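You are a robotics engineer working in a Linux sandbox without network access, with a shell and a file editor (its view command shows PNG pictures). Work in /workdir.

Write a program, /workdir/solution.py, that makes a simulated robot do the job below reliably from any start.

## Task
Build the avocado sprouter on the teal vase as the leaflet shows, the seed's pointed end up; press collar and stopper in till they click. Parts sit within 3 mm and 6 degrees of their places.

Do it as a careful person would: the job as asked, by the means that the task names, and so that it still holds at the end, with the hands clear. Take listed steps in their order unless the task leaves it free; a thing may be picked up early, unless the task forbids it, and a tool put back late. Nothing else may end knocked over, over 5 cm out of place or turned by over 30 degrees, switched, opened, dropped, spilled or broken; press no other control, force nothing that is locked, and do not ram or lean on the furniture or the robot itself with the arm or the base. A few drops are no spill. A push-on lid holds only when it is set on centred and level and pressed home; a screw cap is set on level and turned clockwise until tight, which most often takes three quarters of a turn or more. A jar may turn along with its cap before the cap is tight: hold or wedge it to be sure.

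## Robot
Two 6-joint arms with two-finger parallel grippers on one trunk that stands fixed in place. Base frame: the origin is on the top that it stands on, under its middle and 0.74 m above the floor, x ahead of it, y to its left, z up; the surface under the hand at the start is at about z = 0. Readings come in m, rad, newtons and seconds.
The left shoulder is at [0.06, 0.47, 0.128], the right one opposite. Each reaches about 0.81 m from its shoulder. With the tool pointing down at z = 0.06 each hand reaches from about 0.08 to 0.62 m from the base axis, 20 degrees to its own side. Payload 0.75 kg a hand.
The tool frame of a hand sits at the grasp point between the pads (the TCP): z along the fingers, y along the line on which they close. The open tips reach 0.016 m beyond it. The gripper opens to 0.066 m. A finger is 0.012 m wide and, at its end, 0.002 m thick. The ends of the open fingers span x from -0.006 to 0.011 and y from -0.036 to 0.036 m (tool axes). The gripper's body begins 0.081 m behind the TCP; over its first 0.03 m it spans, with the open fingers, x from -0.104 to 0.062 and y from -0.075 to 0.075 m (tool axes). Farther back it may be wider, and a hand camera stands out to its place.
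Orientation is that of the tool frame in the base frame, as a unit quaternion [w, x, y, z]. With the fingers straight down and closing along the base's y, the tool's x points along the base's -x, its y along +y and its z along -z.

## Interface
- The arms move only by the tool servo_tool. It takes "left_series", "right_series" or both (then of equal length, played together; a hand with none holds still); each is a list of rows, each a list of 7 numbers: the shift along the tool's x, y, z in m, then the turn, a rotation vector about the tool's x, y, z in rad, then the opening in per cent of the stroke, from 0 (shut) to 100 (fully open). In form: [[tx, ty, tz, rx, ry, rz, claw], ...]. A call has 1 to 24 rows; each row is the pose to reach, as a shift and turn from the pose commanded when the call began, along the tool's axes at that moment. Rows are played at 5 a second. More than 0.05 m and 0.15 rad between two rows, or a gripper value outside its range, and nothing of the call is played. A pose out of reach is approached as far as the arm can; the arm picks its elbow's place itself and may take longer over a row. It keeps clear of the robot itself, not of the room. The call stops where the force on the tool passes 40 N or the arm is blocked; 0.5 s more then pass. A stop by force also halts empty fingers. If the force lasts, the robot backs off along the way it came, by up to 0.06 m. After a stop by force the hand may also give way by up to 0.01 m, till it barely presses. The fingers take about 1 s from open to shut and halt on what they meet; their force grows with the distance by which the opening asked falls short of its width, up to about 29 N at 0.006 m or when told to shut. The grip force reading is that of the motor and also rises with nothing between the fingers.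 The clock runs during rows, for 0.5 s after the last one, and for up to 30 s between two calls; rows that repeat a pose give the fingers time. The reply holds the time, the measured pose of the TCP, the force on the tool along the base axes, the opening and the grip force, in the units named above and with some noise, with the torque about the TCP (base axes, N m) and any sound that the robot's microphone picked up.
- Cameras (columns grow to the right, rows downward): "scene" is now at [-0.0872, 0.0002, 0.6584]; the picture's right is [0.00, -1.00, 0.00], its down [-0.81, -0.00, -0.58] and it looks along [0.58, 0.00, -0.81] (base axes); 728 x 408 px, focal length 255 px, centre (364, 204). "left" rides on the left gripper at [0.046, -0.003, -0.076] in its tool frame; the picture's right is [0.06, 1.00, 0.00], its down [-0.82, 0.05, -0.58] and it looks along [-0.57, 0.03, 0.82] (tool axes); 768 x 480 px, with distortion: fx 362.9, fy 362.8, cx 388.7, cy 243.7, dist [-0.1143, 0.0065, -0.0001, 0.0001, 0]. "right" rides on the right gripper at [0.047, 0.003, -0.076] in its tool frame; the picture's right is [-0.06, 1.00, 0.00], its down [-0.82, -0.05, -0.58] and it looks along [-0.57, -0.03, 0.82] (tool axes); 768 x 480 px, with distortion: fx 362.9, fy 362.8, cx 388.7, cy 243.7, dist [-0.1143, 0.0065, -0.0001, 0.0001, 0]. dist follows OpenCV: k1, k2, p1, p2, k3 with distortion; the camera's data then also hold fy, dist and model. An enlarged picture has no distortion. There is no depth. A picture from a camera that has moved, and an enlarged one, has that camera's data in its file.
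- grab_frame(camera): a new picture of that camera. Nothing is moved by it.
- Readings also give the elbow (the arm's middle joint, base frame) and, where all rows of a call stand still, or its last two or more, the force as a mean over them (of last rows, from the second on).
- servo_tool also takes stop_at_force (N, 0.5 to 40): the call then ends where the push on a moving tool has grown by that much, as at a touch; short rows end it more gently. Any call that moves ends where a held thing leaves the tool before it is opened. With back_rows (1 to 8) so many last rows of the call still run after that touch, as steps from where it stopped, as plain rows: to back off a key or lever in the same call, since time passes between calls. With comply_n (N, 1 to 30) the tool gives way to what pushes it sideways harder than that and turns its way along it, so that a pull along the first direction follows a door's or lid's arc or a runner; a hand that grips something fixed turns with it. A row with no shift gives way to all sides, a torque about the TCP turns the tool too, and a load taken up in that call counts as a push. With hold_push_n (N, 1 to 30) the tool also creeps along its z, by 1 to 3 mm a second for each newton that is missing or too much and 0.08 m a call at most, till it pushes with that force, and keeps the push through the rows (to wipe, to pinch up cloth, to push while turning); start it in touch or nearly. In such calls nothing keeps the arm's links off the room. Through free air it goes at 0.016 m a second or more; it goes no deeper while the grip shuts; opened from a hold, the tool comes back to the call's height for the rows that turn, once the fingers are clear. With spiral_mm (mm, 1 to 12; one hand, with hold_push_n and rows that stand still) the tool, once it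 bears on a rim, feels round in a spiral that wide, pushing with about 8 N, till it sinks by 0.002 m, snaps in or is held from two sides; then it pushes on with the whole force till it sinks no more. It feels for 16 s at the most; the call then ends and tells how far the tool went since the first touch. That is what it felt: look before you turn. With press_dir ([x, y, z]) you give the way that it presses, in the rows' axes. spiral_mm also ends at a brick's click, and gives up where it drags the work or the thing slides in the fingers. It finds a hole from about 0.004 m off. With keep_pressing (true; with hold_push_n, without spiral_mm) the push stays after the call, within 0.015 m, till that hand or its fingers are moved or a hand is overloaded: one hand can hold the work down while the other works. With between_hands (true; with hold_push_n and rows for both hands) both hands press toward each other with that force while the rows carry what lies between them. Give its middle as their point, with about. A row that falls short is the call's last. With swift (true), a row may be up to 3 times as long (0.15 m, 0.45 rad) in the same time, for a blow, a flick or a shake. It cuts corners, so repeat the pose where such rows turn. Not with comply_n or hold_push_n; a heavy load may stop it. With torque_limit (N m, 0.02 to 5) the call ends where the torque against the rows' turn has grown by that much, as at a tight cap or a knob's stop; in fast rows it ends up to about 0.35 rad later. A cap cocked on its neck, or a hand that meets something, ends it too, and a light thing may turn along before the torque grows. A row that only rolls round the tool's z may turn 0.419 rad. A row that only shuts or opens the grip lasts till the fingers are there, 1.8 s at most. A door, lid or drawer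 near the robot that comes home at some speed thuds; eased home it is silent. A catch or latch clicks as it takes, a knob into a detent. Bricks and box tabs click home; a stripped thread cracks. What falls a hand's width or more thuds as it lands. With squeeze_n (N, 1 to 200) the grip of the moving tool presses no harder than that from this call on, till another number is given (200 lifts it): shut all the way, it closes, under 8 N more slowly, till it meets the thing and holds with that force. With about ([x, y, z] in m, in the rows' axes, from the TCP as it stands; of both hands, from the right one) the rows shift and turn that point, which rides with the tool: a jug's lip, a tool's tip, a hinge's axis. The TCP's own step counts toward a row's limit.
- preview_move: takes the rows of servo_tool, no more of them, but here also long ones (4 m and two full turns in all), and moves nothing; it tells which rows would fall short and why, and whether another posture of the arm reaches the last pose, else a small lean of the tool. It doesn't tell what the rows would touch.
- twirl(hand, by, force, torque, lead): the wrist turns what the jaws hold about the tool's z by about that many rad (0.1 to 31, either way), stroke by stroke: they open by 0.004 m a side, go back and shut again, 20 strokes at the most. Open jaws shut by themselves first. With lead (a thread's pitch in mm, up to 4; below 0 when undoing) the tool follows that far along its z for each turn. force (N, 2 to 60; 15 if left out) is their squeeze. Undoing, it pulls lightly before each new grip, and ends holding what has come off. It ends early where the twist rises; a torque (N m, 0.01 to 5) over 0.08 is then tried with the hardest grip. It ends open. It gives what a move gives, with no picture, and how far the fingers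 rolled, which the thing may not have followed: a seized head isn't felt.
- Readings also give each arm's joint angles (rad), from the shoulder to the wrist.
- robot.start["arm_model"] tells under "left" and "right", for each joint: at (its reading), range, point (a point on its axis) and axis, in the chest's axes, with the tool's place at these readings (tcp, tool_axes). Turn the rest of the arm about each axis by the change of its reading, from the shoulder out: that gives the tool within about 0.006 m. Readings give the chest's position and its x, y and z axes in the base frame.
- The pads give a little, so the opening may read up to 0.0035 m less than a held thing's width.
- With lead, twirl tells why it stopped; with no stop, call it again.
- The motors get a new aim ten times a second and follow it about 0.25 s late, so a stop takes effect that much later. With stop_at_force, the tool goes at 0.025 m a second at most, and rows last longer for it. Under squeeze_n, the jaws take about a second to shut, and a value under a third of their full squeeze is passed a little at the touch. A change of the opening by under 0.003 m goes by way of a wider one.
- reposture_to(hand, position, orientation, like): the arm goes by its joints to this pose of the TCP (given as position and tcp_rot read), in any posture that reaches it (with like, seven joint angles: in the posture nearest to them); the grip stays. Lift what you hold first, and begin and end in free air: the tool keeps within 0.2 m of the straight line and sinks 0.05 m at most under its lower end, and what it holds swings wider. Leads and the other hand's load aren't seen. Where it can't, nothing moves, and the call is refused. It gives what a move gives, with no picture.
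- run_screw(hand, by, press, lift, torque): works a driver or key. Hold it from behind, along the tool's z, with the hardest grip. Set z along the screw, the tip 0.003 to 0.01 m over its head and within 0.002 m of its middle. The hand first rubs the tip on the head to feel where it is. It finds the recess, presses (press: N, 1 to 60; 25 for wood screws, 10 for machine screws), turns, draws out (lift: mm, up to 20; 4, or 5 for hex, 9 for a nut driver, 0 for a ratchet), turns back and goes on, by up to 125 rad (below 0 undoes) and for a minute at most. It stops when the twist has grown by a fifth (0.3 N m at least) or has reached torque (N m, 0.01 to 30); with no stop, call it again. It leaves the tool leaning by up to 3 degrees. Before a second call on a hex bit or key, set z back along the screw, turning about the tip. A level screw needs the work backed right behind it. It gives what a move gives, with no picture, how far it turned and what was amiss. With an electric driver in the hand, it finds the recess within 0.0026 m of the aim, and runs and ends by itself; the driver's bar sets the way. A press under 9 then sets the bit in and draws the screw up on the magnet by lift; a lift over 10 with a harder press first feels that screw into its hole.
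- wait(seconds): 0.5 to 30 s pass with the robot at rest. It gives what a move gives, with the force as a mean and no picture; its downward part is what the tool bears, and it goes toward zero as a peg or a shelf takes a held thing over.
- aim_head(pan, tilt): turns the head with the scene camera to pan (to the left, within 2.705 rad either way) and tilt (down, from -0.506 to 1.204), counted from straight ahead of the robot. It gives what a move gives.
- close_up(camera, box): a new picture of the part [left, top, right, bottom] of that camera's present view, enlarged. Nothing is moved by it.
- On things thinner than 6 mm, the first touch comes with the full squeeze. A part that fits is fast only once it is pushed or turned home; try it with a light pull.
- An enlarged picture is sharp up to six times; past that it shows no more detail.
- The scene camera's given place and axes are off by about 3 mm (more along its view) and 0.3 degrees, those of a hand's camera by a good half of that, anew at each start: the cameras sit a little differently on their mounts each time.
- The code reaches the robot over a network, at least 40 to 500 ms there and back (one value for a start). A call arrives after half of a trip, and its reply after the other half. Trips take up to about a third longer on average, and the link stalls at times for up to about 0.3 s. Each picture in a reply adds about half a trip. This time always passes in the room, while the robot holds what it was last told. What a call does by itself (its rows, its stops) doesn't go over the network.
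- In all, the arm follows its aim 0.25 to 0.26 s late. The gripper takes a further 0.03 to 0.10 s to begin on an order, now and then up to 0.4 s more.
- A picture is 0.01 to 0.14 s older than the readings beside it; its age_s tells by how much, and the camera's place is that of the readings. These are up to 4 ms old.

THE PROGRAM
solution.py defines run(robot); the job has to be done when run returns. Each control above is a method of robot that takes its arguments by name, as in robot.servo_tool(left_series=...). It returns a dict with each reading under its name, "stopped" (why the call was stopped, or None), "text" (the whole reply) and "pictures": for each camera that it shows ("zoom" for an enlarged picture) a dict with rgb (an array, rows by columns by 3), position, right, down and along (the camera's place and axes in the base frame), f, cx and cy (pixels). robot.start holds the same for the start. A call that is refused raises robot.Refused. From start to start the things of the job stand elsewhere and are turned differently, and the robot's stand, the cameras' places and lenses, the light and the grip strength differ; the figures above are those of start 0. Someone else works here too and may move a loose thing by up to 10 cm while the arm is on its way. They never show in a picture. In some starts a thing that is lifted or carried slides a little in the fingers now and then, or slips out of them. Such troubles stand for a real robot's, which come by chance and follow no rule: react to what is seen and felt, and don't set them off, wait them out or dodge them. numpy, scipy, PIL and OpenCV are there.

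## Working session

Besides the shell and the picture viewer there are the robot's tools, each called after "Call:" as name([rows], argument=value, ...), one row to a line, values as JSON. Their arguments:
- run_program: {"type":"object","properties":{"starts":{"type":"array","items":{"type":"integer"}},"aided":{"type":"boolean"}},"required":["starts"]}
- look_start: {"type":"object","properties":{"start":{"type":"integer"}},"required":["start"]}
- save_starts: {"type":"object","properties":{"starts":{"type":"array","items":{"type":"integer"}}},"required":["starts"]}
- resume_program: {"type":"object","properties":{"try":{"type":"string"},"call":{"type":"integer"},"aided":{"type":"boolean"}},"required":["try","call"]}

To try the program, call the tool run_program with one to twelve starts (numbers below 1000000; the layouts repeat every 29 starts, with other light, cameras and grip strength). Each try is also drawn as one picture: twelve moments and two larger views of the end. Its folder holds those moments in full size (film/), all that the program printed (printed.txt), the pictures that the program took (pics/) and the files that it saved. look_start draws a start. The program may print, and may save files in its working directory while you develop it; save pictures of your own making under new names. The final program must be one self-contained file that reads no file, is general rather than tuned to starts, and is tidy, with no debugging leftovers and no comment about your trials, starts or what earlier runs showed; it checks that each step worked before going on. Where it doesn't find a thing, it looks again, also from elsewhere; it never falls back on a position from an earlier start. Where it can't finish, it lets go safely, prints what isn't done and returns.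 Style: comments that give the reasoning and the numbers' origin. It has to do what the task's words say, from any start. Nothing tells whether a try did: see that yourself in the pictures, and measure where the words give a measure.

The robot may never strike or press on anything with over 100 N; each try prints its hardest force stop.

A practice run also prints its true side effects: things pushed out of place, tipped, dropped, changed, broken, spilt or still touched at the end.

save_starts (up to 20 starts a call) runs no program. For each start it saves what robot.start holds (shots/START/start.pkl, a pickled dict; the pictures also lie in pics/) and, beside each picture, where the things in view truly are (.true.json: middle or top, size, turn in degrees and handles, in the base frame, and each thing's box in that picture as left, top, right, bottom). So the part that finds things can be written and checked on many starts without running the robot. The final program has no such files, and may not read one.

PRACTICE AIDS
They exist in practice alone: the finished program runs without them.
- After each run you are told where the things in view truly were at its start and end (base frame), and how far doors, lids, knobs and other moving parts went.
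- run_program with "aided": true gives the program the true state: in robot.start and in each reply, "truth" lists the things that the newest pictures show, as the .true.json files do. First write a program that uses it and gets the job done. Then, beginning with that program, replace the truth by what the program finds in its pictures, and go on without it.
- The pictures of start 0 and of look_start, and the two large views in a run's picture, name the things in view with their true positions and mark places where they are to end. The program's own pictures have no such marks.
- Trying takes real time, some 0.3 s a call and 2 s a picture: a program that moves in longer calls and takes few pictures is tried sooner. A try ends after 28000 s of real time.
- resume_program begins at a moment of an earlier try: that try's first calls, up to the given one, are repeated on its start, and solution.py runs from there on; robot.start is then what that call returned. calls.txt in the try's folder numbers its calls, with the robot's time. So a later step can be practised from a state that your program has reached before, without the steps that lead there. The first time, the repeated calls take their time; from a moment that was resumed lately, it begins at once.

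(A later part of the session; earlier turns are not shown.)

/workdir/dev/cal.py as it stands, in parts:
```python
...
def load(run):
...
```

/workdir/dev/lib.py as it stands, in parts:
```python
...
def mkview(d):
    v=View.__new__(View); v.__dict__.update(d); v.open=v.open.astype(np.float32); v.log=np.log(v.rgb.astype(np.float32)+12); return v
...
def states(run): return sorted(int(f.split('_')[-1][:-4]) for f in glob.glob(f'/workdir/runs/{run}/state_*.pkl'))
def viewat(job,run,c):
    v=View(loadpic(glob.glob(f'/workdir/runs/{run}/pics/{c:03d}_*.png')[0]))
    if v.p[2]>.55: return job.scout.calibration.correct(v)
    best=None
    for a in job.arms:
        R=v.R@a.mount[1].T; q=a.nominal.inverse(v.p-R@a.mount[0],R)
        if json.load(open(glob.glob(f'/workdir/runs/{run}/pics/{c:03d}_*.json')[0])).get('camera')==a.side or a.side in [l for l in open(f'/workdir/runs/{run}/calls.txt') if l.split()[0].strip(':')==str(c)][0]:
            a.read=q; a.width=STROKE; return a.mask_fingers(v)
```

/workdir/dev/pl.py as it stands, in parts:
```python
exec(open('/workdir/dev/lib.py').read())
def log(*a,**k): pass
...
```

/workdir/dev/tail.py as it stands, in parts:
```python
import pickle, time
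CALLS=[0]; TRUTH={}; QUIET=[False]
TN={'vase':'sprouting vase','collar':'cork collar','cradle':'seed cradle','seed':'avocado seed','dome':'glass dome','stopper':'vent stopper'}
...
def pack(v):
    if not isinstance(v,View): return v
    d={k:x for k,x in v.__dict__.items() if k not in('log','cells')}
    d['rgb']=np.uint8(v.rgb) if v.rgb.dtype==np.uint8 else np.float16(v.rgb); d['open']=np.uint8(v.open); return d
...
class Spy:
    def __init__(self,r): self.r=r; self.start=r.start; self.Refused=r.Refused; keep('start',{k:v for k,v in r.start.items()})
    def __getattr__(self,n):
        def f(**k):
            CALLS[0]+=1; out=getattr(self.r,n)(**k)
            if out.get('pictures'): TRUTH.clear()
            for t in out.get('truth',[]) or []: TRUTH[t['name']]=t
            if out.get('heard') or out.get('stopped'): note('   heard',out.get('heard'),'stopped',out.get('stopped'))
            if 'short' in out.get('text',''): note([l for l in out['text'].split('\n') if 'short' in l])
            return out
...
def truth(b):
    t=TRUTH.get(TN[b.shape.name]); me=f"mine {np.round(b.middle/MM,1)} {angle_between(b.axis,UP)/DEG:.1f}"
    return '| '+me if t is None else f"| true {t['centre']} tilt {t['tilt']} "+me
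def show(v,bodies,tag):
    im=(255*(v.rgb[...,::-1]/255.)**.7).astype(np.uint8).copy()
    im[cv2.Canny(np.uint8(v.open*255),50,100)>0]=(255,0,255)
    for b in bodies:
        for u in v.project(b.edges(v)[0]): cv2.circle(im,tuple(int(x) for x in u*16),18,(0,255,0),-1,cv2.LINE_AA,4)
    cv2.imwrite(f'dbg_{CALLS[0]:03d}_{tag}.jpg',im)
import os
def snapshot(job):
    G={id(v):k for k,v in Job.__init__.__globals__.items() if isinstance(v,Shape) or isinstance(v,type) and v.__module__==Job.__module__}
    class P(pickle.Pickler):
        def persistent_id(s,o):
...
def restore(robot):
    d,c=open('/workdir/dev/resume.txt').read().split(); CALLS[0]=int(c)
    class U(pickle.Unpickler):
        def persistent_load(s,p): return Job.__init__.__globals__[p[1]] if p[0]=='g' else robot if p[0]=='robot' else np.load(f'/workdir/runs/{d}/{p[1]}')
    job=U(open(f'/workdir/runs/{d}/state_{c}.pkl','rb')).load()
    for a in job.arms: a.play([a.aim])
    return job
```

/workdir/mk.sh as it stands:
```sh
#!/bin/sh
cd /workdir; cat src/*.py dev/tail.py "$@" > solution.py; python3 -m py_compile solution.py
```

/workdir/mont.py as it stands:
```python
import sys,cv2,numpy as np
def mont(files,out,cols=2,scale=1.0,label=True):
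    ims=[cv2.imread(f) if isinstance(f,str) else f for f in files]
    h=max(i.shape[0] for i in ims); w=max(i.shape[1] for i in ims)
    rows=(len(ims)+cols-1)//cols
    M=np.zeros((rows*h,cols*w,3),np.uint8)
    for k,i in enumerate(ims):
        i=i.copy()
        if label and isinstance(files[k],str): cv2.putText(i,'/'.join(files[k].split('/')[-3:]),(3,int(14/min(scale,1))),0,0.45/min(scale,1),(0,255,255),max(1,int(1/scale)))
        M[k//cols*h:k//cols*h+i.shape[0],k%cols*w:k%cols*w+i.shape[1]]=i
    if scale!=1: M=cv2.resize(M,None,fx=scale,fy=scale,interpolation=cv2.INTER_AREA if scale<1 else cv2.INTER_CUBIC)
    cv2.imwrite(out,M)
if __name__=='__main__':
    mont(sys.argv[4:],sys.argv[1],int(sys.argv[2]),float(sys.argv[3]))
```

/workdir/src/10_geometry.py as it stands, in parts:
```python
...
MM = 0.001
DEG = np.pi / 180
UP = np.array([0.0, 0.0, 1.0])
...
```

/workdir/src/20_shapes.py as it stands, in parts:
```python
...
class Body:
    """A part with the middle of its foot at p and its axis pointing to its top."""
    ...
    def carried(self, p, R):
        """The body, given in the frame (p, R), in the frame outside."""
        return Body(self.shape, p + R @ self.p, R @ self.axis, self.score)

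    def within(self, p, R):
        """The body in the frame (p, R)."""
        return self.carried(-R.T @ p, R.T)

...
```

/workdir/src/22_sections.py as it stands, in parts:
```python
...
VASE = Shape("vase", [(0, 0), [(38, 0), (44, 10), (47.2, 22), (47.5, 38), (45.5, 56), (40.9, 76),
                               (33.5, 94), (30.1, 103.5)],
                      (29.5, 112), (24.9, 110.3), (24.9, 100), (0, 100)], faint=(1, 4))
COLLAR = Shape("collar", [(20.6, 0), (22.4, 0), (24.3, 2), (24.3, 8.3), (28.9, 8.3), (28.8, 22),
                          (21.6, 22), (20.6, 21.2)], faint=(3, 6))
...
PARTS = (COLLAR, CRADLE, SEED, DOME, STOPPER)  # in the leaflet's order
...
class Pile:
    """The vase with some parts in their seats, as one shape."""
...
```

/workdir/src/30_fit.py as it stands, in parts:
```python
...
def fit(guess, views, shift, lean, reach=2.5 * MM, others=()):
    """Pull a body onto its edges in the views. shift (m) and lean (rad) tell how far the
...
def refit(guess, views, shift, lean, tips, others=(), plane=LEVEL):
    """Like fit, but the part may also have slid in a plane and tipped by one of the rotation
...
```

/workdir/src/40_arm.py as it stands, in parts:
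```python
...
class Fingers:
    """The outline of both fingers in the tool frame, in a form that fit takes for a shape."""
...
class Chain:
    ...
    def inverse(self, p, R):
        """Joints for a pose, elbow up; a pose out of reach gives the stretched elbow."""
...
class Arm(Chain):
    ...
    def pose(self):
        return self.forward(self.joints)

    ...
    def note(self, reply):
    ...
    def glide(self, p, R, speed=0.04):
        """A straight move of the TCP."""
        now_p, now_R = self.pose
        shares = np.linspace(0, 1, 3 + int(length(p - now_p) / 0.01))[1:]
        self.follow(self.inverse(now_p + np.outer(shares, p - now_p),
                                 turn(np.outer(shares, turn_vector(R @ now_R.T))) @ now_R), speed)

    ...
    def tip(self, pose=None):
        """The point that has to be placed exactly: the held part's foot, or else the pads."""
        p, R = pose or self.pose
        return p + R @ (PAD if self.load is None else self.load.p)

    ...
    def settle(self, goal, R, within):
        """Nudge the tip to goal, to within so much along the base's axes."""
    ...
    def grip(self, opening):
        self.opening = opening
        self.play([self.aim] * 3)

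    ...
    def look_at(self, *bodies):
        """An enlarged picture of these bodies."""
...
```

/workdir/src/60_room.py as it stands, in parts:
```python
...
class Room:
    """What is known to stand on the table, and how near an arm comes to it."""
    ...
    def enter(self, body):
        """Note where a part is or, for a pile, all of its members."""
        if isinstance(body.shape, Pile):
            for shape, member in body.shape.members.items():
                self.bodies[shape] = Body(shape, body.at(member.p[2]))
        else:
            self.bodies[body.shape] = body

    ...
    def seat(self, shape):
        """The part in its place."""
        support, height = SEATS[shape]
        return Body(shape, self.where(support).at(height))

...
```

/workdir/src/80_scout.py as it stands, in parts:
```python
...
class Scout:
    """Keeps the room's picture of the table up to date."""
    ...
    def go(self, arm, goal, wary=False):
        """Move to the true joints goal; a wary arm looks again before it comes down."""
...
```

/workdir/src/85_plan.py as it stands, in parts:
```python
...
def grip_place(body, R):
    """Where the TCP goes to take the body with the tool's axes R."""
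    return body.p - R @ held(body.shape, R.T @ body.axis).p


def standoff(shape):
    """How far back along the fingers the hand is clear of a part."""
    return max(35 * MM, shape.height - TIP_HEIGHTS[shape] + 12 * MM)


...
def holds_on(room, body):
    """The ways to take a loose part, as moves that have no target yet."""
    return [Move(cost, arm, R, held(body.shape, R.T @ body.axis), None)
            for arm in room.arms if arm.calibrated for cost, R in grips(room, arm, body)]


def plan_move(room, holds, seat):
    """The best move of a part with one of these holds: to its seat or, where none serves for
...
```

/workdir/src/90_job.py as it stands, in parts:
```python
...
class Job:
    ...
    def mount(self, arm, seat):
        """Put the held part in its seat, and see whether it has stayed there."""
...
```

```bash
cd /workdir && python3 - <<'EOF'
s=open('dev/tail.py').read()
s=s.replace("""    cv2.imwrite(f'dbg_{CALLS[0]:03d}_{tag}.jpg',im)
""","""    cv2.imwrite(f'dbg_{CALLS[0]:03d}_{tag}.jpg',im)
    room=SPY[0].job.room; B=lambda b:('pile' if isinstance(b.shape,Pile) else b.shape.name,b.p,b.axis,b.score)
    d=pack(v); d['rgb']=cv2.imencode('.png',d['rgb'])[1]; d['open']=cv2.imencode('.png',d['open'])[1]
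    pickle.dump((d,[B(b) for b in bodies],[B(b) for b in room.bodies.values()],len(room.built),dict(TRUTH)),open(f'dbg_{CALLS[0]:03d}_{tag}.pkl','wb'))
""")
s=s.replace("QUIET=[False]","QUIET=[False]; SPY=[None]").replace("self.r=r; self.start","SPY[0]=self; self.r=r; self.start")
open('dev/tail.py','w').write(s)
s=open('dev/lib.py').read()
s=s[:s.index('def viewat')]+'''def shown(f):
    d,bs,rb,n,T=pickle.load(open(f,'rb')); d['rgb']=cv2.imdecode(d['rgb'],1); d['open']=cv2.imdecode(d['open'],0)
    S={s.name:s for s in (VASE,*PARTS)}; S['pile']=Pile(PARTS[:n]); B=lambda t:Body(S[t[0]],*t[1:])
    room=Room([]); room.built=list(PARTS[:n])
    for t in rb: room.enter(B(t))
    sc=Scout.__new__(Scout); sc.room=room
    return mkview(d),[B(t) for t in bs],sc,T
'''
open('dev/lib.py','w').write(s)
EOF
./mk.sh
```

```text
(no output)
```

Call:
run_program(starts=[58,77,59,60,63,67], aided=true)

```text
start 58: the program ran to its end; ended at 674 s after 342 calls; force stops 0; side effects: none; picture: runs/038_start58/film.png
truly, at the start (base frame, m): sprouting vase middle [0.332, 0.074, 0.056], turned 119.0 degrees; seed cradle middle [0.438, -0.219, 0.01], turned 23.0 degrees; avocado seed middle [0.149, -0.231, 0.022], turned 28.0 degrees; glass dome middle [0.244, -0.322, 0.042], turned -26.0 degrees; cork collar middle [0.215, 0.005, 0.011], turned 158.0 degrees; vent stopper middle [0.2, -0.082, 0.013], turned -94.0 degrees; sprouter parts tray middle [0.322, -0.17, 0.007], turned -90.0 degrees; sprouter leaflet middle [0.592, -0.034, 0.133], turned -86.0 degrees
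truly, at the end (base frame, m): sprouting vase middle [0.332, 0.074, 0.056], turned 119.0 degrees; seed cradle middle [0.331, 0.074, 0.126], turned 82.0 degrees; avocado seed middle [0.33, 0.073, 0.145], turned 102.0 degrees; glass dome middle [0.33, 0.075, 0.167], turned 33.0 degrees; cork collar middle [0.332, 0.074, 0.115], turned 172.0 degrees; vent stopper middle [0.33, 0.075, 0.211], turned -128.0 degrees
[43] collar left 0.65 pitch 10 [0.333 0.071 0.104]
[78]    heard snap stopped None
[84] cradle right 1.08 pitch 25 [0.333 0.071 0.117]
[123] seed right 1.32 pitch 24 [0.332 0.072 0.123]
[149] seed left 0.62 pitch 11 [0.332 0.072 0.123]
[179] dome right 1.68 pitch 2 [ 0.12 -0.06  0.  ]
[183] Setback: the dome is no longer where it was
[194] dome right 1.82 pitch -5 [ 0.12 -0.06  0.  ]
[221] dome left 0.31 pitch 17 [0.329 0.071 0.126]
[261] stopper right 4.46 pitch -41 [0.24 0.   0.  ]
[291] stopper left 0.8 pitch 10 [0.331 0.07  0.2  ]
[319]   peck failed stopper [-1.4  0.9  8.7]
[331] press
[338]    heard snap stopped None
The sprouter is built.

start 77: the program ran to its end; ended at 1538 s after 1047 calls; force stops 0; side effects: none; picture: runs/038_start77/film.png
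truly, at the start (base frame, m): sprouting vase middle [0.208, 0.058, 0.056], turned -178.0 degrees; seed cradle middle [0.3, -0.342, 0.01], turned -123.0 degrees; avocado seed middle [0.394, -0.308, 0.022], turned 164.0 degrees; glass dome middle [0.376, 0.127, 0.042], turned 157.0 degrees; cork collar middle [0.277, -0.099, 0.016], turned -167.0 degrees; vent stopper middle [0.159, -0.335, 0.012], turned -10.0 degrees; sprouter parts tray middle [0.272, -0.17, 0.007], turned -90.0 degrees; sprouter leaflet middle [0.533, -0.086, 0.133], turned -91.0 degrees
truly, at the end (base frame, m): sprouting vase middle [0.206, 0.055, 0.056], turned -178.0 degrees; seed cradle middle [0.205, 0.055, 0.126], turned -23.0 degrees; avocado seed middle [0.205, 0.055, 0.145], turned 179.0 degrees; glass dome middle [0.205, 0.055, 0.167], turned 127.0 degrees; cork collar middle [0.206, 0.055, 0.115], turned 178.0 degrees; vent stopper middle [0.205, 0.055, 0.211], turned -42.0 degrees
6]   peck failed collar [ 0.2 -1.5  4.4]
[97]    heard pop stopped None
[105]    heard snap stopped None
[106]   peck failed collar [ 0.5 -0.8  4.4]
[107]    heard pop stopped None
[121] collar left 0.65 pitch 17 [0.209 0.057 0.103]
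[154] press
[163]    heard snap stopped None
[167] cradle right 0.79 pitch 10 [0.21  0.057 0.118]
[203]   peck failed cradle [0.8 0.3 4.2]
[221]   peck failed cradle [ 0.2 -1.3  3.9]
[236]   peck failed cradle [ 0.5 -0.4  4.3]
[260]   peck failed cradle [-1.9 -0.7 12.9]
[273]   peck failed cradle [ 0.4 -1.1  3.8]
[288]   peck failed cradle [ 0.4 -0.2  3.9]
[306]   peck failed cradle [ 0.1 -0.5  4.4]
[325]   peck failed cradle [ 0.3 -1.1  3.9]
[341]   peck failed cradle [0.6 0.4 4.4]
[364]   peck failed cradle [ 0.2 -1.6  3.7]
[382] seed right 0.73 pitch 17 [0.207 0.055 0.123]
[412]   peck failed seed [0.9 2.9 2.6]
[426]   peck failed seed [0.4 1.4 2.8]
[439]   peck failed seed [0.2 2.3 2.6]
[466]   peck failed seed [0.3 1.4 2.5]
[481]   peck failed seed [0.6 0.8 2.7]
[499]   peck failed seed [0.4 2.4 2.4]
[519]   peck failed seed [0.6 0.5 3. ]
[538]   peck failed seed [0.4 1.6 2.5]
[558]   peck failed seed [1.  1.7 2.9]
[575]   peck failed seed [-0.4  1.3  1.7]
[601]   peck failed seed [0.2 0.2 1.7]
[613]   peck failed seed [0.1 1.7 1.8]
[632]   peck failed seed [0.6 0.8 3.1]
[646]   peck failed seed [ 0.1 -0.1  3. ]
[665]   peck failed seed [ 0.5 -0.5  2.6]
[684]   peck failed seed [-0.4  0.5  2.6]
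[701]   peck failed seed [0.1 1.5 2.8]
[714]   peck failed seed [-0.   2.3  3.2]
[728]   peck failed seed [0.4 2.2 2.6]
[741]   peck failed seed [-0.1  1.8  2.5]
[757]   peck failed seed [0.1 2.3 2.6]
[777]   peck failed seed [0.3 0.9 3. ]
[801]   peck failed seed [ 0.1 -1.8  2.6]
[802]    heard pop stopped None
[813]    heard snap stopped None
[813]   peck failed seed [-0.2  0.5  2. ]
[828]   peck failed seed [0.3 1.9 2.1]
[847]   peck failed seed [-0.6  0.9  2.1]
[860]   peck failed seed [0.4 1.6 2.2]
[875] seed left 0.6 pitch 17 [0.207 0.055 0.122]
[902] dome left 0.28 pitch 10 [0.207 0.056 0.125]
[940] stopper right 11.59 pitch -43 [ 0.126 -0.09   0.013]
[966] ["right hand out of reach, approached as far as the arm can: row 7 (row 7: the arm would meet the robot's body; short by 0.004 m and 0.0 rad)"]
[966] Setback: the right arm was stopped: out of reach
[977] stopper right 4.01 pitch -42 [0.36 0.02 0.  ]
[1007] stopper left 0.67 pitch 16 [0.206 0.055 0.199]
[1037] press
[1044]    heard snap stopped None
The sprouter is built.

start 59: the program ran to its end; ended at 645 s after 348 calls; force stops 0; side effects: none; picture: runs/038_start59/film.png
truly, at the start (base frame, m): sprouting vase middle [0.326, 0.101, 0.056], turned -81.0 degrees; seed cradle middle [0.053, -0.306, 0.01], turned 24.0 degrees; avocado seed middle [0.348, -0.016, 0.022], turned -75.0 degrees; glass dome middle [0.242, -0.289, 0.047], turned 102.0 degrees; cork collar middle [0.239, -0.134, 0.016], turned 167.0 degrees; vent stopper middle [0.411, -0.236, 0.012], turned 45.0 degrees; sprouter leaflet middle [0.55, -0.024, 0.133], turned -89.0 degrees; sprouter parts tray middle [0.272, -0.22, 0.007], turned -90.0 degrees
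truly, at the end (base frame, m): sprouting vase middle [0.326, 0.101, 0.056], turned -81.0 degrees; seed cradle middle [0.326, 0.1, 0.126], turned -112.0 degrees; avocado seed middle [0.327, 0.099, 0.145], turned -90.0 degrees; glass dome middle [0.326, 0.1, 0.167], turned 163.0 degrees; cork collar middle [0.326, 0.101, 0.115], turned -178.0 degrees; vent stopper middle [0.326, 0.1, 0.211], turned 120.0 degrees; sprouter parts tray middle [0.272, -0.22, 0.007], turned -90.0 degrees
[43] collar left 0.94 pitch 25 [0.327 0.101 0.104]
[74] press
[86]    heard snap stopped None
[90] cradle right 2.46 pitch 25 [0.329 0.1   0.118]
[100] ["right hand out of reach, approached as far as the arm can: row 2 (row 2: the arm would meet the robot's body; short by 0.005 m and 0.0 rad)"]
[100] Setback: the right arm was stopped: out of reach
[115] cradle right 2.14 pitch 25 [0.326 0.1   0.117]
[155] seed left 0.69 pitch 9 [0.328 0.101 0.122]
[197] dome right 1.64 pitch 3 [ 0.12 -0.06  0.  ]
[223] dome left 0.32 pitch 17 [0.329 0.101 0.126]
[254]   peck failed dome [ 1.  -3.6  8.5]
[269] stopper right 2.04 pitch 3 [ 0.12 -0.06  0.  ]
[296] stopper left 0.69 pitch 17 [0.329 0.1   0.2  ]
[337] press
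[345]    heard snap stopped None
The sprouter is built.

start 60: the program ran to its end; ended at 499 s after 289 calls; force stops 0; side effects: none; picture: runs/038_start60/film.png
truly, at the start (base frame, m): sprouting vase middle [0.204, 0.077, 0.056], turned 73.0 degrees; seed cradle middle [0.184, -0.033, 0.01], turned -63.0 degrees; avocado seed middle [0.417, -0.289, 0.022], turned 138.0 degrees; glass dome middle [0.246, -0.398, 0.042], turned 156.0 degrees; cork collar middle [0.257, -0.22, 0.016], turned 124.0 degrees; vent stopper middle [0.101, -0.18, 0.012], turned -116.0 degrees; sprouter leaflet middle [0.504, 0.031, 0.133], turned -93.0 degrees; sprouter parts tray middle [0.222, -0.22, 0.007], turned -90.0 degrees
truly, at the end (base frame, m): sprouting vase middle [0.204, 0.077, 0.056], turned 73.0 degrees; seed cradle middle [0.204, 0.078, 0.126], turned -76.0 degrees; avocado seed middle [0.202, 0.079, 0.145], turned -165.0 degrees; glass dome middle [0.203, 0.077, 0.167], turned 126.0 degrees; cork collar middle [0.204, 0.077, 0.115], turned 147.0 degrees; vent stopper middle [0.203, 0.077, 0.211], turned -118.0 degrees
[44] collar right 0.91 pitch 18 [0.206 0.075 0.104]
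[80] press
[91]    heard snap stopped None
[96] cradle left 0.7 pitch 10 [0.208 0.075 0.118]
[133] seed right 0.8 pitch 16 [0.208 0.076 0.123]
[137] Setback: the seed is no longer where it was
[149] seed right 0.81 pitch 17 [0.206 0.075 0.123]
[192] dome right 1.05 pitch 25 [0.207 0.076 0.126]
[234] stopper left 1.07 pitch 25 [0.206 0.076 0.199]
[279] press
[286]    heard snap stopped None
The sprouter is built.

start 63: the program ran to its end; ended at 514 s after 291 calls; force stops 0; side effects: none; picture: runs/038_start63/film.png
truly, at the start (base frame, m): sprouting vase middle [0.273, 0.091, 0.056], turned -99.0 degrees; seed cradle middle [0.418, -0.031, 0.011], turned 35.0 degrees; avocado seed middle [0.324, -0.34, 0.022], turned 133.0 degrees; glass dome middle [0.193, -0.059, 0.042], turned 44.0 degrees; cork collar middle [0.356, -0.118, 0.016], turned -90.0 degrees; vent stopper middle [0.266, -0.129, 0.017], turned -37.0 degrees; sprouter parts tray middle [0.322, -0.17, 0.007], turned -90.0 degrees; sprouter leaflet middle [0.597, 0.022, 0.133], turned -84.0 degrees
truly, at the end (base frame, m): sprouting vase middle [0.273, 0.091, 0.056], turned -99.0 degrees; seed cradle middle [0.273, 0.091, 0.126], turned 51.0 degrees; avocado seed middle [0.273, 0.089, 0.145], turned 163.0 degrees; glass dome middle [0.272, 0.091, 0.167], turned 60.0 degrees; cork collar middle [0.273, 0.091, 0.115], turned -60.0 degrees; vent stopper middle [0.272, 0.091, 0.211], turned -52.0 degrees
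[42] collar right 1.02 pitch 17 [0.272 0.089 0.104]
[75] press
[87]    heard snap stopped None
[93] cradle right 0.84 pitch 19 [0.275 0.09  0.118]
[140] seed right 1.19 pitch 24 [0.275 0.09  0.122]
[164] seed left 0.66 pitch 18 [0.275 0.09  0.122]
[191]   peck failed seed [0.9 0.8 0.1]
[206] dome left 0.32 pitch 18 [0.276 0.089 0.125]
[242] stopper left 1.15 pitch 24 [0.274 0.09  0.2  ]
[271] press
[277]    heard snap, pop stopped None
[289]    heard snap stopped None
The sprouter is built.

start 67: the program ran to its end; ended at 718 s after 325 calls; force stops 0; side effects: none; picture: runs/038_start67/film.png
truly, at the start (base frame, m): sprouting vase middle [0.319, 0.089, 0.056], turned -104.0 degrees; seed cradle middle [0.33, -0.311, 0.011], turned 60.0 degrees; avocado seed middle [0.421, 0.052, 0.022], turned 95.0 degrees; glass dome middle [0.269, -0.083, 0.047], turned 48.0 degrees; cork collar middle [0.207, -0.181, 0.013], turned -5.0 degrees; vent stopper middle [0.376, -0.142, 0.017], turned 102.0 degrees; sprouter parts tray middle [0.322, -0.17, 0.007], turned -90.0 degrees; sprouter leaflet middle [0.597, 0.001, 0.133], turned -91.0 degrees
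truly, at the end (base frame, m): sprouting vase middle [0.377, 0.168, 0.056], turned -101.0 degrees; seed cradle middle [0.376, 0.168, 0.126], turned 75.0 degrees; avocado seed middle [0.376, 0.169, 0.145], turned 93.0 degrees; glass dome middle [0.376, 0.169, 0.167], turned 78.0 degrees; cork collar middle [0.377, 0.168, 0.115], turned 98.0 degrees; vent stopper middle [0.376, 0.169, 0.211], turned 161.0 degrees
[44] Setback: the vase is no longer where it was
[57] collar right 2.15 pitch 8 [0.16 0.   0.  ]
[84] collar left 0.65 pitch 10 [0.377 0.165 0.104]
[118] press
[126]    heard snap stopped None
[130] cradle right 2.14 pitch 8 [0.16 0.   0.  ]
[156] cradle left 0.56 pitch 10 [0.379 0.164 0.118]
[188] seed left 0.64 pitch 10 [0.378 0.164 0.123]
[228] dome left 0.37 pitch 17 [0.378 0.164 0.125]
[264] stopper right 2.05 pitch 10 [0.16 0.   0.  ]
[294] stopper left 0.7 pitch 9 [0.379 0.165 0.199]
[320]    heard snap stopped None
The sprouter is built.
```

```bash
cd /workdir/runs/038_start77 && grep "fingers\|learn" log.txt | head -16 | cut -c1-150; grep -v "nudge\|route\|confirm\|refit" log.txt | sed -n '/collar right/,+50p' | cut -c1-170 | head -60; grep -h "fingers" ../03[78]*/log.txt
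```

```text
fingers left [0.3 1.4 0.1] 0.983331024646759
learn left 0.97 36 moved [-0.2 -0.8 -2.6] [ 3.21 -0.48  0.49] rms 0.13 0.13
learn left 0.96 34 moved [ 1.9  0.1 -0.1] [-0.04  0.1  -0.04] rms 0.19 0.19
learn left 0.95 38 moved [-1.  -2.1  0. ] [-0.26 -0.07  0.04] rms 0.18 0.22
learn left 0.93 25 moved [0.2 0.3 0.5] [-0.03  0.04 -0.  ] rms 0.2 0.21
fingers right [-1.1 -0.9 -5.8] 0.9749589562416077
learn right 0.95 28 moved [ 1.   4.  -0.2] [-3.64 -3.13  2.23] rms 0.24 0.24
learn right 0.95 22 moved [0.8 2.5 1.9] [0.41 0.36 0.09] rms 0.17 0.25
learn right 0.96 26 moved [ 1.4  0.1 -0.1] [ 0.15 -0.07 -0.23] rms 0.17 0.29
learn right 0.95 31 moved [ 0.2 -0.2  0.1] [-0.01 -0.02  0.  ] rms 0.17 0.3
learn right 0.94 23 moved [-0.5 -0.4 -0.4] [-0.04  0.06  0.05] rms 0.31 0.31
learn right 0.97 20 moved [-0.5 -0.2 -0.2] [-0.02  0.03  0.02] rms 0.26 0.27
learn left 0.78 13 moved [ 0.  -0.3  0.2] [-0.03  0.    0.03] rms 0.3 0.3
learn right 0.87 23 moved [-1.   0.2 -0.6] [ 0.    0.02 -0.01] rms 0.36 0.36
learn right 0.91 17 moved [-0.1 -0.2  0. ] [-0.   -0.    0.01] rms 0.27 0.35
learn left 0.85 18 moved [-0.1 -0.2  0. ] [-0.01  0.02  0.01] rms 0.29 0.35
[42] collar right 0.75 pitch 10 [0.208 0.058 0.104]
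learn right 0.97 20 moved [-0.5 -0.2 -0.2] [-0.02  0.03  0.02] rms 0.26 0.27
    collar [0.89, 0.49, 0.28, 0.29, 0.26, 0.89]
  standoff [-0.1  1.4  0.2] [-0.01 -0.    1.  ] 0.89 | true [0.277, -0.099, 0.016] tilt 0 mine [279.6 -96.8  16.1] 0.4
  arrive [0.8 0.3 1.9]
  width 0.056
  load [ 0.3  0.7 -4.3] [-0.1 -0.4  0. ] 0.84 0.056 | true [0.274, -0.1, 0.032] tilt 1 mine [276.8 -98.7  32.9] 0.8
  direct 1.1
  load [ 0. -0.  0.] [ 0.1  0.  -0. ] 0.89 0.056 | true [0.21, 0.071, 0.14] tilt 1 mine [211.5  72.  140.4] 0.4
  seat vase [209.5  58.7  -0.3] 0.86 [ 0.  0. -0.] 0.86 | true [0.208, 0.058, 0.056] tilt 0 mine [209.5  58.7  55.6] 0.0
  load [-0.  0. -0.] [-0.2  0.5  0. ] 0.89 0.056 | true [0.207, 0.058, 0.125] tilt 1 mine [208.4  59.5 124.9] 1.4
  seat vase [209.4  58.7  -0.5] 0.76 [ 0.  0. -0.] 0.76 | true [0.208, 0.058, 0.056] tilt 0 mine [209.4  58.7  55.5] 0.0
  peck collar 0.0006 0.0011
   lower [-0.6 -0.3  7.2] tilt 0.7 push -0.2 0
   lower [ 0.  -0.2  6.3] tilt 0.6 push -4.3 0
   lower [-0.  0.  4.] tilt 0.9 push -0.4 0
   lower [ 0.3 -0.6  2.8] tilt 1.2 push -2.8 0
   lower [ 0.3 -0.7  1.9] tilt 1.6 push -2.1 0
   lower [ 0.2 -0.8  2.6] tilt 2.0 push -2.8 0
   lower [-0.  -0.8  1.8] tilt 2.4 push -1.6 0
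   lower [-0.3 -0.6  2. ] tilt 2.8 push -0.9 0
   lower [ 0.3 -0.9  2.9] tilt 3.2 push -2.2 0
   lower [ 0.  -2.4 10.3] tilt 0.7 push -4.5 0
   lower [-0.5 -0.7  7. ] tilt 1.1 push 0.2 0
   lower [-0.   0.5  4.4] tilt 1.5 push -1.3 0
[82]    heard snap stopped None
   lower [0.6 0.1 0.3] tilt 1.5 push 0.9 1
   lower [-0.  -0.   3.1] tilt 1.5 push 0.0 1
   lower [-0.  -0.   2.8] tilt 1.7 push 4.6 1
[84]   peck failed collar [ 0.2 -0.5  4.3]
[85]    heard pop stopped None
  load [ 0.1 -0.  -0.1] [ 0.3  1.2 -0.1] 0.91 0.056 | true [0.208, 0.058, 0.124] tilt 0 mine [208.7  58.7 123.9] 0.2
  seat vase [209.5  58.7  -0.5] 0.66 [ 0. -0. -0.] 0.65 | true [0.208, 0.057, 0.056] tilt 0 mine [209.5  58.7  55.5] 0.0
  peck collar 0.0012 0.0015
   lower [-0.  0.  7.] tilt 0.4 push 0.0 0
   lower [-0.4 -0.1  1.2] tilt 0.4 push 0.0 0
[92]    heard snap stopped None
   lower [ 0.5 -0.6  0.1] tilt 0.6 push 0.0 1
   lower [-0.  -0.   2.9] tilt 0.6 push 0.0 1
   lower [0.  0.  3.1] tilt 0.9 push 4.0 1
   lower [-0.   0.1  3. ] tilt 1.3 push 3.7 1
   lower [0.1 0.2 2.9] tilt 1.7 push 5.3 1
[96]   peck failed collar [ 0.2 -1.5  4.4]
[97]    heard pop stopped None
  load [ 0.2 -0.  -0.1] [ 0.2  1.3 -0. ] 0.89 0.056 | true [0.207, 0.058, 0.126] tilt 0 mine [207.8  59.5 126.2] 0.2
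  seat vase [209.1  57.5  -0.5] 0.65 [-0.  -0.1 -0. ] 0.63 | true [0.208, 0.056, 0.056] tilt 0 mine [209.   57.5  55.4] 0.0
  peck collar 0.0002 0.0019
   lower [ 0.1 -0.2  6.9] tilt 0.6 push 0.0 0
   lower [ 0.6 -0.1  2.7] tilt 0.7 push -2.7 0
   lower [-0.  -0.5  0.4] tilt 0.6 push -3.5 0
   lower [-0.  -0.   3.2] tilt 0.6 push -3.5 0
fingers left [1.2 1.1 0.8] 0.8583233952522278
fingers right [ 4.6 -1.6 -3.3] 0.9832585453987122
[235] Setback: the fingers did not close on the seed
fingers left [-0.1 -3.2  3.1] 0.9999982118606567
fingers right [ 3.5  3.  -2.8] 0.9151924252510071
fingers left [1.2 1.1 1. ] 0.883327066898346
fingers right [ 3.6 -1.8 -3.4] 0.9998348355293274
fingers left [-0.6 -2.7 -0.3] 0.9663598537445068
fingers right [ 1.  -0.8  3.1] 0.9705876708030701
fingers left [-2.3  1.1  3.5] 0.9999980926513672
fingers right [ 1.6 -2.8  0.8] 0.9497510194778442
fingers left [ 1.8  2.6 -1.4] 0.9828538298606873
fingers right [ 2.3 -0.1 -1.2] 0.991468608379364
fingers left [0.6 1.2 0.6] 0.9833062291145325
fingers right [ 3.  -1.7 -1. ] 0.8997822999954224
fingers left [0.3 1.4 0.1] 0.983331024646759
fingers right [-1.1 -0.9 -5.8] 0.9749589562416077
```

```bash
cd /workdir/runs/038_start77 && for p in "collar right" "cradle right" "seed right"; do grep -v "route\|confirm\|refit" log.txt | sed -n "/$p/,/direct/p" | cut -c1-170 | head -24; done; cd ..; for d in 037* 038*; do echo $d; grep -A3 "width" $d/log.txt | grep "load" | cut -c1-45 | tr '\n' ' '; echo; done
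```

```text
[42] collar right 0.75 pitch 10 [0.208 0.058 0.104]
learn right 0.97 20 moved [-0.5 -0.2 -0.2] [-0.02  0.03  0.02] rms 0.26 0.27
    collar [0.89, 0.49, 0.28, 0.29, 0.26, 0.89]
  standoff [-0.1  1.4  0.2] [-0.01 -0.    1.  ] 0.89 | true [0.277, -0.099, 0.016] tilt 0 mine [279.6 -96.8  16.1] 0.4
    nudge [1.3 2.4 2.3] err [-0.7 -0.6 -1.9] want [ 0.   0.  -8.1  0.9  0.8] got [ 0.1 -0.1 -0.6  2.1 -8. ] F [-0.3 -1.9 -1.2]
    nudge [0.8 1.1 2. ] err [0.3 0.7 0.1] want [ 0.   0.  -7.6 -0.9  6.7] got [ 0.1  0.1 -7.5 -0.6  3.1] F [-1.9 -2.4 -2.5]
  arrive [0.8 0.3 1.9]
    nudge [-0.7 -0.3 -1.4] err [0.3 0.4 0.8] want [ 0.   0.   6.   2.7 -8. ] got [ 0.5 -0.3  3.1  0.9 -5.1] F [2.5 3.5 1.7]
    nudge [-0.4 -0.4 -1. ] err [-0.1 -0.2 -0. ] want [ 0.   0.   4.1  1.  -4.7] got [-0.1 -0.3  4.6  1.2 -4.4] F [1.3 2.7 1.4]
  width 0.056
  load [ 0.3  0.7 -4.3] [-0.1 -0.4  0. ] 0.84 0.056 | true [0.274, -0.1, 0.032] tilt 1 mine [276.8 -98.7  32.9] 0.8
  direct 1.1
[167] cradle right 0.79 pitch 10 [0.21  0.057 0.118]
learn right 0.87 23 moved [-1.   0.2 -0.6] [ 0.    0.02 -0.01] rms 0.36 0.36
    cradle [0.95, 0.3, 0.27, 0.29, 0.3, 0.95]
  standoff [-0.8  2.1  0.6] [0. 0. 1.] 0.95 | true [0.3, -0.342, 0.01] tilt 0 mine [ 303.2 -339.5    9.8] 0.2
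    nudge [ 1.3  1.4 -1.8] err [-0.8  0.2 -0.3] want [  0.    0.   10.1   5.4 -27.6] got [  2.3  -0.4  11.3   4.7 -26.8] F [4.5 2.4 0.2]
  arrive [0.  1.  1.6]
    nudge [-0.1 -0.8 -1.2] err [-1.3 -0.2 -0.8] want [  0.    0.    6.2  -5.2 -10.1] got [ 3.4  0.5  8.7 -9.3 -9.4] F [3.4 1.1 1.3]
    nudge [ 0.7 -0.   0.2] err [-0.8  0.  -0.3] want [ 0.   0.   0.  -2.9 -3. ] got [ 0.1 -0.1  0.6  0.1 -0.7] F [2.9 1.  0.4]
    nudge [ 1.1 -0.   0.4] err [-0.6 -0.7 -0.3] want [ 0.   0.   0.  -4.3 -4.4] got [  1.8  -0.7   0.6 -11.   -1. ] F [ 0.5 -0.1  1.3]
    nudge [0.5 0.4 0.2] err [-0.5 -0.4 -0.2] want [ 0.   0.   0.   0.6 -3.2] got [0. 0. 0. 0. 0.] F [ 0.9 -0.2 -0.8]
    nudge [0.5 0.4 0.2] err [ 1.5  0.  -0.2] want [ 0.   0.   0.   0.6 -3.2] got [-0.8  1.5 -0.7 -3.2 -8.9] F [2.4 1.8 0.7]
  width 0.0456
  load [-0.4  0.6 -3.4] [-0.3 -0.6  0.1] 0.94 0.0456 | true [0.298, -0.342, 0.029] tilt 1 mine [ 300.9 -339.4   28.9] 1.5
  direct 0.79
[382] seed right 0.73 pitch 17 [0.207 0.055 0.123]
learn right 0.91 17 moved [-0.1 -0.2  0. ] [-0.   -0.    0.01] rms 0.27 0.35
    seed [0.95, 0.68, 0.56, 0.69, 0.95]
  standoff [-0.3  1.3  0.1] [0.02 0.02 1.  ] 0.95 | true [0.394, -0.308, 0.022] tilt 0 mine [ 397.7 -305.7   22.2] 1.4
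    nudge [-0.6 -0.6 -3.3] err [-0.5 -0.1 -0.9] want [  0.    0.   16.   -6.  -25.7] got [  1.   -0.   20.1  -8.7 -30.5] F [4.  1.5 1. ]
  arrive [-2.8  0.3 -0.4]
    nudge [ 2.1 -0.2  0.3] err [ 0.4 -0.3  0.8] want [  0.    0.    0.  -11.6  -8.1] got [-2.9 -0.3 -2.2 -5.1 -5.1] F [-3.5 -2.3 -0.8]
  width 0.0304
  load [-2.8  0.2 -1.3] [-0.4  4.   0.1] 0.92 0.0304 | true [0.395, -0.307, 0.041] tilt 1 mine [ 400.3 -304.7   39.2] 6.2
  direct 0.59
037_start58
  load [ 0.2  1.2 -0.3] [-0.1 -0.9  0. ] 0.81   load [ 1.6 -0.6 -0.3] [-0.2  0.   0.1] 0.91 
037_start62
  load [ 1.3  0.6 -0.4] [-0.3 -0.1  0. ] 0.87   load [ 2.2 -0.8 -0.1] [-0.1 -0.2  0. ] 0.78   load [1.  0.5 0. ] [-0.1 -0.2 -0. ] 0.88 0.   load [ 3.3 -0.9 -0.1] [ 0.2  0.  -0.1] 0.93   load [-0.2 -0.9  2.4] [-0.1  3.   0. ] 0.96   load [ 1.2  0.5 -0.3] [ 0.1 -0.2 -0. ] 0.63   load [ 2.2 -0.9 -0.2] [-0.  -0.3  0. ] 0.58   load [ 0.7  0.4 -0.4] [-0.  -0.4  0. ] 0.91   load [ 2.6 -0.9 -0.3] [-0.  -0.1  0. ] 0.89 
038_start58
  load [ 0.6  1.  -0.2] [ 0.1 -0.6 -0. ] 0.83   load [ 1.9 -0.7 -0.4] [ 0.1 -0.1 -0. ] 0.93   load [-0.8 -1.   3.3] [-0.2  9.6  0.1] 0.98   load [-1.4  1.2  2.9] [ 0.   2.6 -0. ] 0.9    load [ 0.9 -0.6  0. ] [ 0.1 -0.1  0. ] 0.58   load [1.1 1.  0. ] [ 0.1 -0.4 -0. ] 0.59 0.   load [ 0.8 -0.6 -0.5] [-0.3 -0.3  0.3] 0.94   load [ 0.3  0.9 -0.2] [ 0.3 -0.  -0.1] 0.86 
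038_start59
  load [ 2.7 -0.6 -0.9] [-0.3  0.1  0.1] 0.84   load [0.6 0.4 0.2] [-0.2 -0.2  0.1] 0.97 0.   load [-0.4 -0.5  3.2] [-0.3  4.2  0.1] 0.99   load [ 1.4  0.5 -0.2] [-0.2 -0.1  0. ] 0.64   load [ 2.4 -0.6 -0.7] [ 0.  -0.1 -0. ] 0.65   load [1.2 0.4 0. ] [-0.4 -0.1  0. ] 0.83 0.   load [ 2.6 -0.6 -0.3] [ 0.1 -0.2 -0. ] 0.94 
038_start60
  load [ 0.4 -0.6  1.8] [-0.1  0.5  0. ] 0.92   load [-0.2  1.8  0.1] [-0.   0.5  0. ] 0.88   load [-2.1 -0.8  4.9] [ 0.5  3.5 -0.2] 0.94   load [ 1.2 -0.7  1.5] [ 0.3  0.5 -0.1] 0.65   load [-0.   1.7  0.4] [ 0.2  0.4 -0.1] 0.93 
038_start63
  load [ 0.9 -0.2 -0.2] [-0.1 -0.2  0. ] 0.83   load [ 1.5 -0.2 -0.1] [ 0.  -0.1 -0. ] 0.9    load [-0.8 -0.5  4.3] [-0.7  9.6  0.3] 0.98   load [-2.5  1.7  5.6] [-0.3 10.   0.1] 0.89   load [ 1.1  1.4 -0.4] [-0.1 -0.1  0. ] 0.63   load [-0.8  1.5 -1. ] [ 0.3  0.6 -0.1] 0.88 
038_start67
  load [ 0.8 -0.2 -1.1] [-0.5 -0.7  0. ] 0.84   load [-1.2  1.9  0.2] [-0.7 -1.   0.1] 0.79   load [ 2.  -0.2 -0.7] [ 0.2 -0.3 -0. ] 0.97   load [-1.4  2.   0.5] [ 0.   0.1 -0. ] 0.92   load [-2.   2.   3.2] [-0.2  3.4  0. ] 0.78   load [-0.4  1.3 -0.6] [ 0.8  0.8 -0.2] 0.44   load [ 1.1 -0.1 -0.3] [ 0.1 -0.2 -0. ] 0.94   load [-1.3  1.8  0. ] [ 0.7 -0.1 -0.1] 0.83 
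038_start77
  load [ 0.3  0.7 -4.3] [-0.1 -0.4  0. ] 0.84   load [-0.9  2.3  1.4] [ 0.  -0.1 -0. ] 0.85   load [-0.4  0.6 -3.4] [-0.3 -0.6  0.1] 0.94   load [-2.8  0.2 -1.3] [-0.4  4.   0.1] 0.92   load [-4.   2.1  6.9] [-0.8 10.6  0.2] 0.84   load [ 0.4  1.2 -0.3] [ 0.9  0.7 -0.2] 0.41   load [-0.4  0.5 -4.1] [ 0.1 -0.2  0.1] 0.73   load [-0.9  0.5 -4.5] [-0.1 -0.7  0.1] 0.87   load [-0.9  2.2  1.2] [ 1.   0.1 -0.3] 0.92 
```

```bash
cd /workdir && ls runs/038_start77/dbg_0[45]*.jpg runs/038_start63/dbg_0[45]*.jpg; python3 mont.py /tmp/m.jpg 2 0.9 $(ls runs/038_start77/dbg_0[45]*.jpg | head -2) $(ls runs/038_start63/dbg_0[45]*.jpg | head -2)
```

```text
runs/038_start63/dbg_048_standoff.jpg
runs/038_start63/dbg_056_load.jpg
runs/038_start63/dbg_058_load.jpg
runs/038_start63/dbg_058_seat.jpg
runs/038_start77/dbg_048_standoff.jpg
runs/038_start77/dbg_057_load.jpg
runs/038_start77/dbg_059_load.jpg
runs/038_start77/dbg_059_seat.jpg
```

View /tmp/m.jpg

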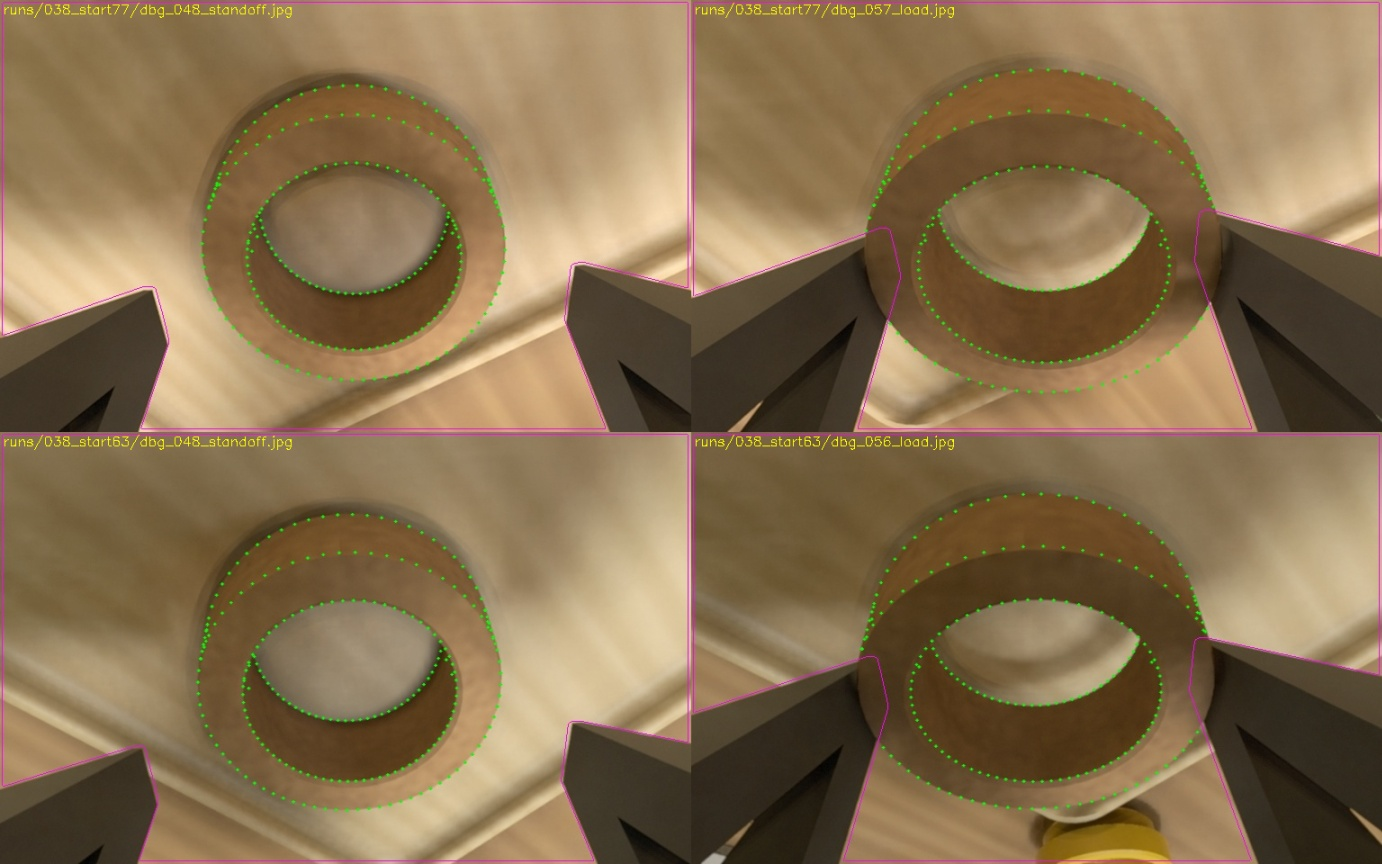

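```bash
cd /workdir && ls runs/038_start77/state_* | sort -V | head -3; cat > dev/y1.py <<'EOF'
def run(robot):
    robot=Spy(robot); job=restore(robot); robot.job=job; sc,room=job.scout,job.room
    body=room.bodies[COLLAR]; shape=COLLAR
    m=plan_move(room,holds_on(room,body),room.seat(shape)); arm,R=m.arm,m.R
    def see(tag,b):
        v=arm.look_at(b); f=refit(b,[v],4*MM,2*DEG,[0*UP]); show(v,[f],tag); p,RR=arm.pose
        v.p,v.R=arm.mount[0]+arm.remount,arm.mount[1]; v.open[:]=1
        g=fit(Body(Fingers(arm.width),np.zeros(3)),[v],3*MM,0,reach=1.5*MM)
        note(tag,'tcp',np.round(p/MM,1),'in tool',np.round(f.within(p,RR).middle/MM,1),round(f.score,2),truth(f),'w',arm.width,'F',arm.force,'fing',np.round(g.p/MM,1),round(g.score,2)); return f
    sc.go(arm,arm.inverse(grip_place(body,R)-R[:,2]*standoff(shape),R))
    b=see('standoff',body); p=grip_place(b,R); near=p-.6*R[:,2]*standoff(shape)
    arm.glide(near,R); see('near',b)
    arm.glide(p+1.5*MM*UP,R,.025); see('arrive',b)
    arm.settle(arm.tip((p,R)),R,.8*MM); see('settled',b)
    arm.grip(.0); note(np.round(arm.pose[0]/MM,1)); b=see('closed',b); l=b.within(*arm.pose)
    arm.glide(arm.pose[0]+8*MM*UP,R); see('lift',l.carried(*arm.pose))
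    arm.glide(arm.pose[0]+12*MM*UP,R); see('lift',l.carried(*arm.pose))
EOF
c=$(ls runs/038_start77/state_* | sort -V | head -1 | sed 's/.*state_//;s/.pkl//'); echo "038_start77 $c" > dev/resume.txt; cat dev/resume.txt; ./mk.sh dev/y1.py
```

```text
runs/038_start77/state_41.pkl
runs/038_start77/state_64.pkl
runs/038_start77/state_87.pkl
038_start77 41
```

Call:
resume_program(try="038_start77", call=41, aided=true)

```text
start 77: the program ran to its end; ended at 115 s after 19 calls; force stops 0; side effects: sp collar is still touched; picture: runs/039_start77/film.png
truly, at the start (base frame, m): sprouting vase middle [0.208, 0.058, 0.056], turned -178.0 degrees; seed cradle middle [0.3, -0.342, 0.01], turned -123.0 degrees; avocado seed middle [0.394, -0.308, 0.022], turned 164.0 degrees; glass dome middle [0.376, 0.127, 0.042], turned 157.0 degrees; cork collar middle [0.277, -0.099, 0.016], turned -167.0 degrees; vent stopper middle [0.159, -0.335, 0.012], turned -10.0 degrees; sprouter parts tray middle [0.272, -0.17, 0.007], turned -90.0 degrees; sprouter leaflet middle [0.533, -0.086, 0.133], turned -91.0 degrees
truly, at the end (base frame, m): sprouting vase middle [0.208, 0.058, 0.056], turned -178.0 degrees; seed cradle middle [0.3, -0.342, 0.01], turned -123.0 degrees; avocado seed middle [0.394, -0.308, 0.022], turned 164.0 degrees; glass dome middle [0.376, 0.127, 0.042], turned 157.0 degrees; cork collar middle [0.274, -0.099, 0.029], turned -166.0 degrees; vent stopper middle [0.159, -0.335, 0.012], turned -10.0 degrees; sprouter parts tray middle [0.272, -0.17, 0.007], turned -90.0 degrees; sprouter leaflet middle [0.533, -0.086, 0.133], turned -91.0 degrees
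[45] standoff tcp [ 277.6 -103.    60.2] in tool [ 0.4  1.1 44.2] 0.88 | true [0.277, -0.099, 0.016] tilt 0 mine [280.2 -97.2  16.4] 0.5 w 0.066 F [0.7 1.7 3.8] fing [-0.  -0.  -0.2] 0.96
[47] near tcp [277.5 -97.4  47.9] in tool [ 3.5 -2.1 31.3] 0.83 | true [0.277, -0.099, 0.016] tilt 0 mine [280.1 -97.   16.4] 0.4 w 0.066 F [2.1 1.2 3.4] fing [-0.  -0.  -0.2] 0.95
[49] arrive tcp [279.3 -97.6  29.3] in tool [ 0.9 -0.6 12.7] 0.87 | true [0.277, -0.099, 0.016] tilt 0 mine [280.2 -97.   16.6] 0.3 w 0.066 F [-0.3 -0.6  2.9] fing [ 0. -0. -0.] 0.86
[54] settled tcp [280.2 -95.3  29.2] in tool [ 3.6 -1.  12.4] 0.85 | true [0.277, -0.099, 0.016] tilt 0 mine [280.1 -97.1  16.4] 0.3 w 0.066 F [-1.7 -2.5  0.7] fing [-0.1  0.1  0.3] 0.83
[55] [280.5 -95.7  33.1]
[56] closed tcp [280.  -95.   29.4] in tool [ 3.9  0.5 12.3] 0.83 | true [0.275, -0.098, 0.016] tilt 0 mine [278.4 -96.2  16.6] 0.2 w 0.0559 F [-1.4 -2.5  1.3] fing [ 0.1  0.  -0.2] 0.6
[58] lift tcp [279.8 -96.1  31.5] in tool [ 3.9  0.6 12.3] 0.84 | true [0.275, -0.1, 0.018] tilt 1 mine [278.2 -97.5  18.8] 0.5 w 0.0559 F [ 3.8  5.1 -2.4] fing [ 0.1  0.  -0.2] 0.61
[60] lift tcp [278.8 -95.8  42.3] in tool [ 3.9  0.6 12.3] 0.84 | true [0.274, -0.099, 0.029] tilt 1 mine [277.3 -97.   29.5] 0.9 w 0.0559 F [ 0.4  0.3 -3.9] fing [ 0.1  0.1 -0.3] 0.62
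```

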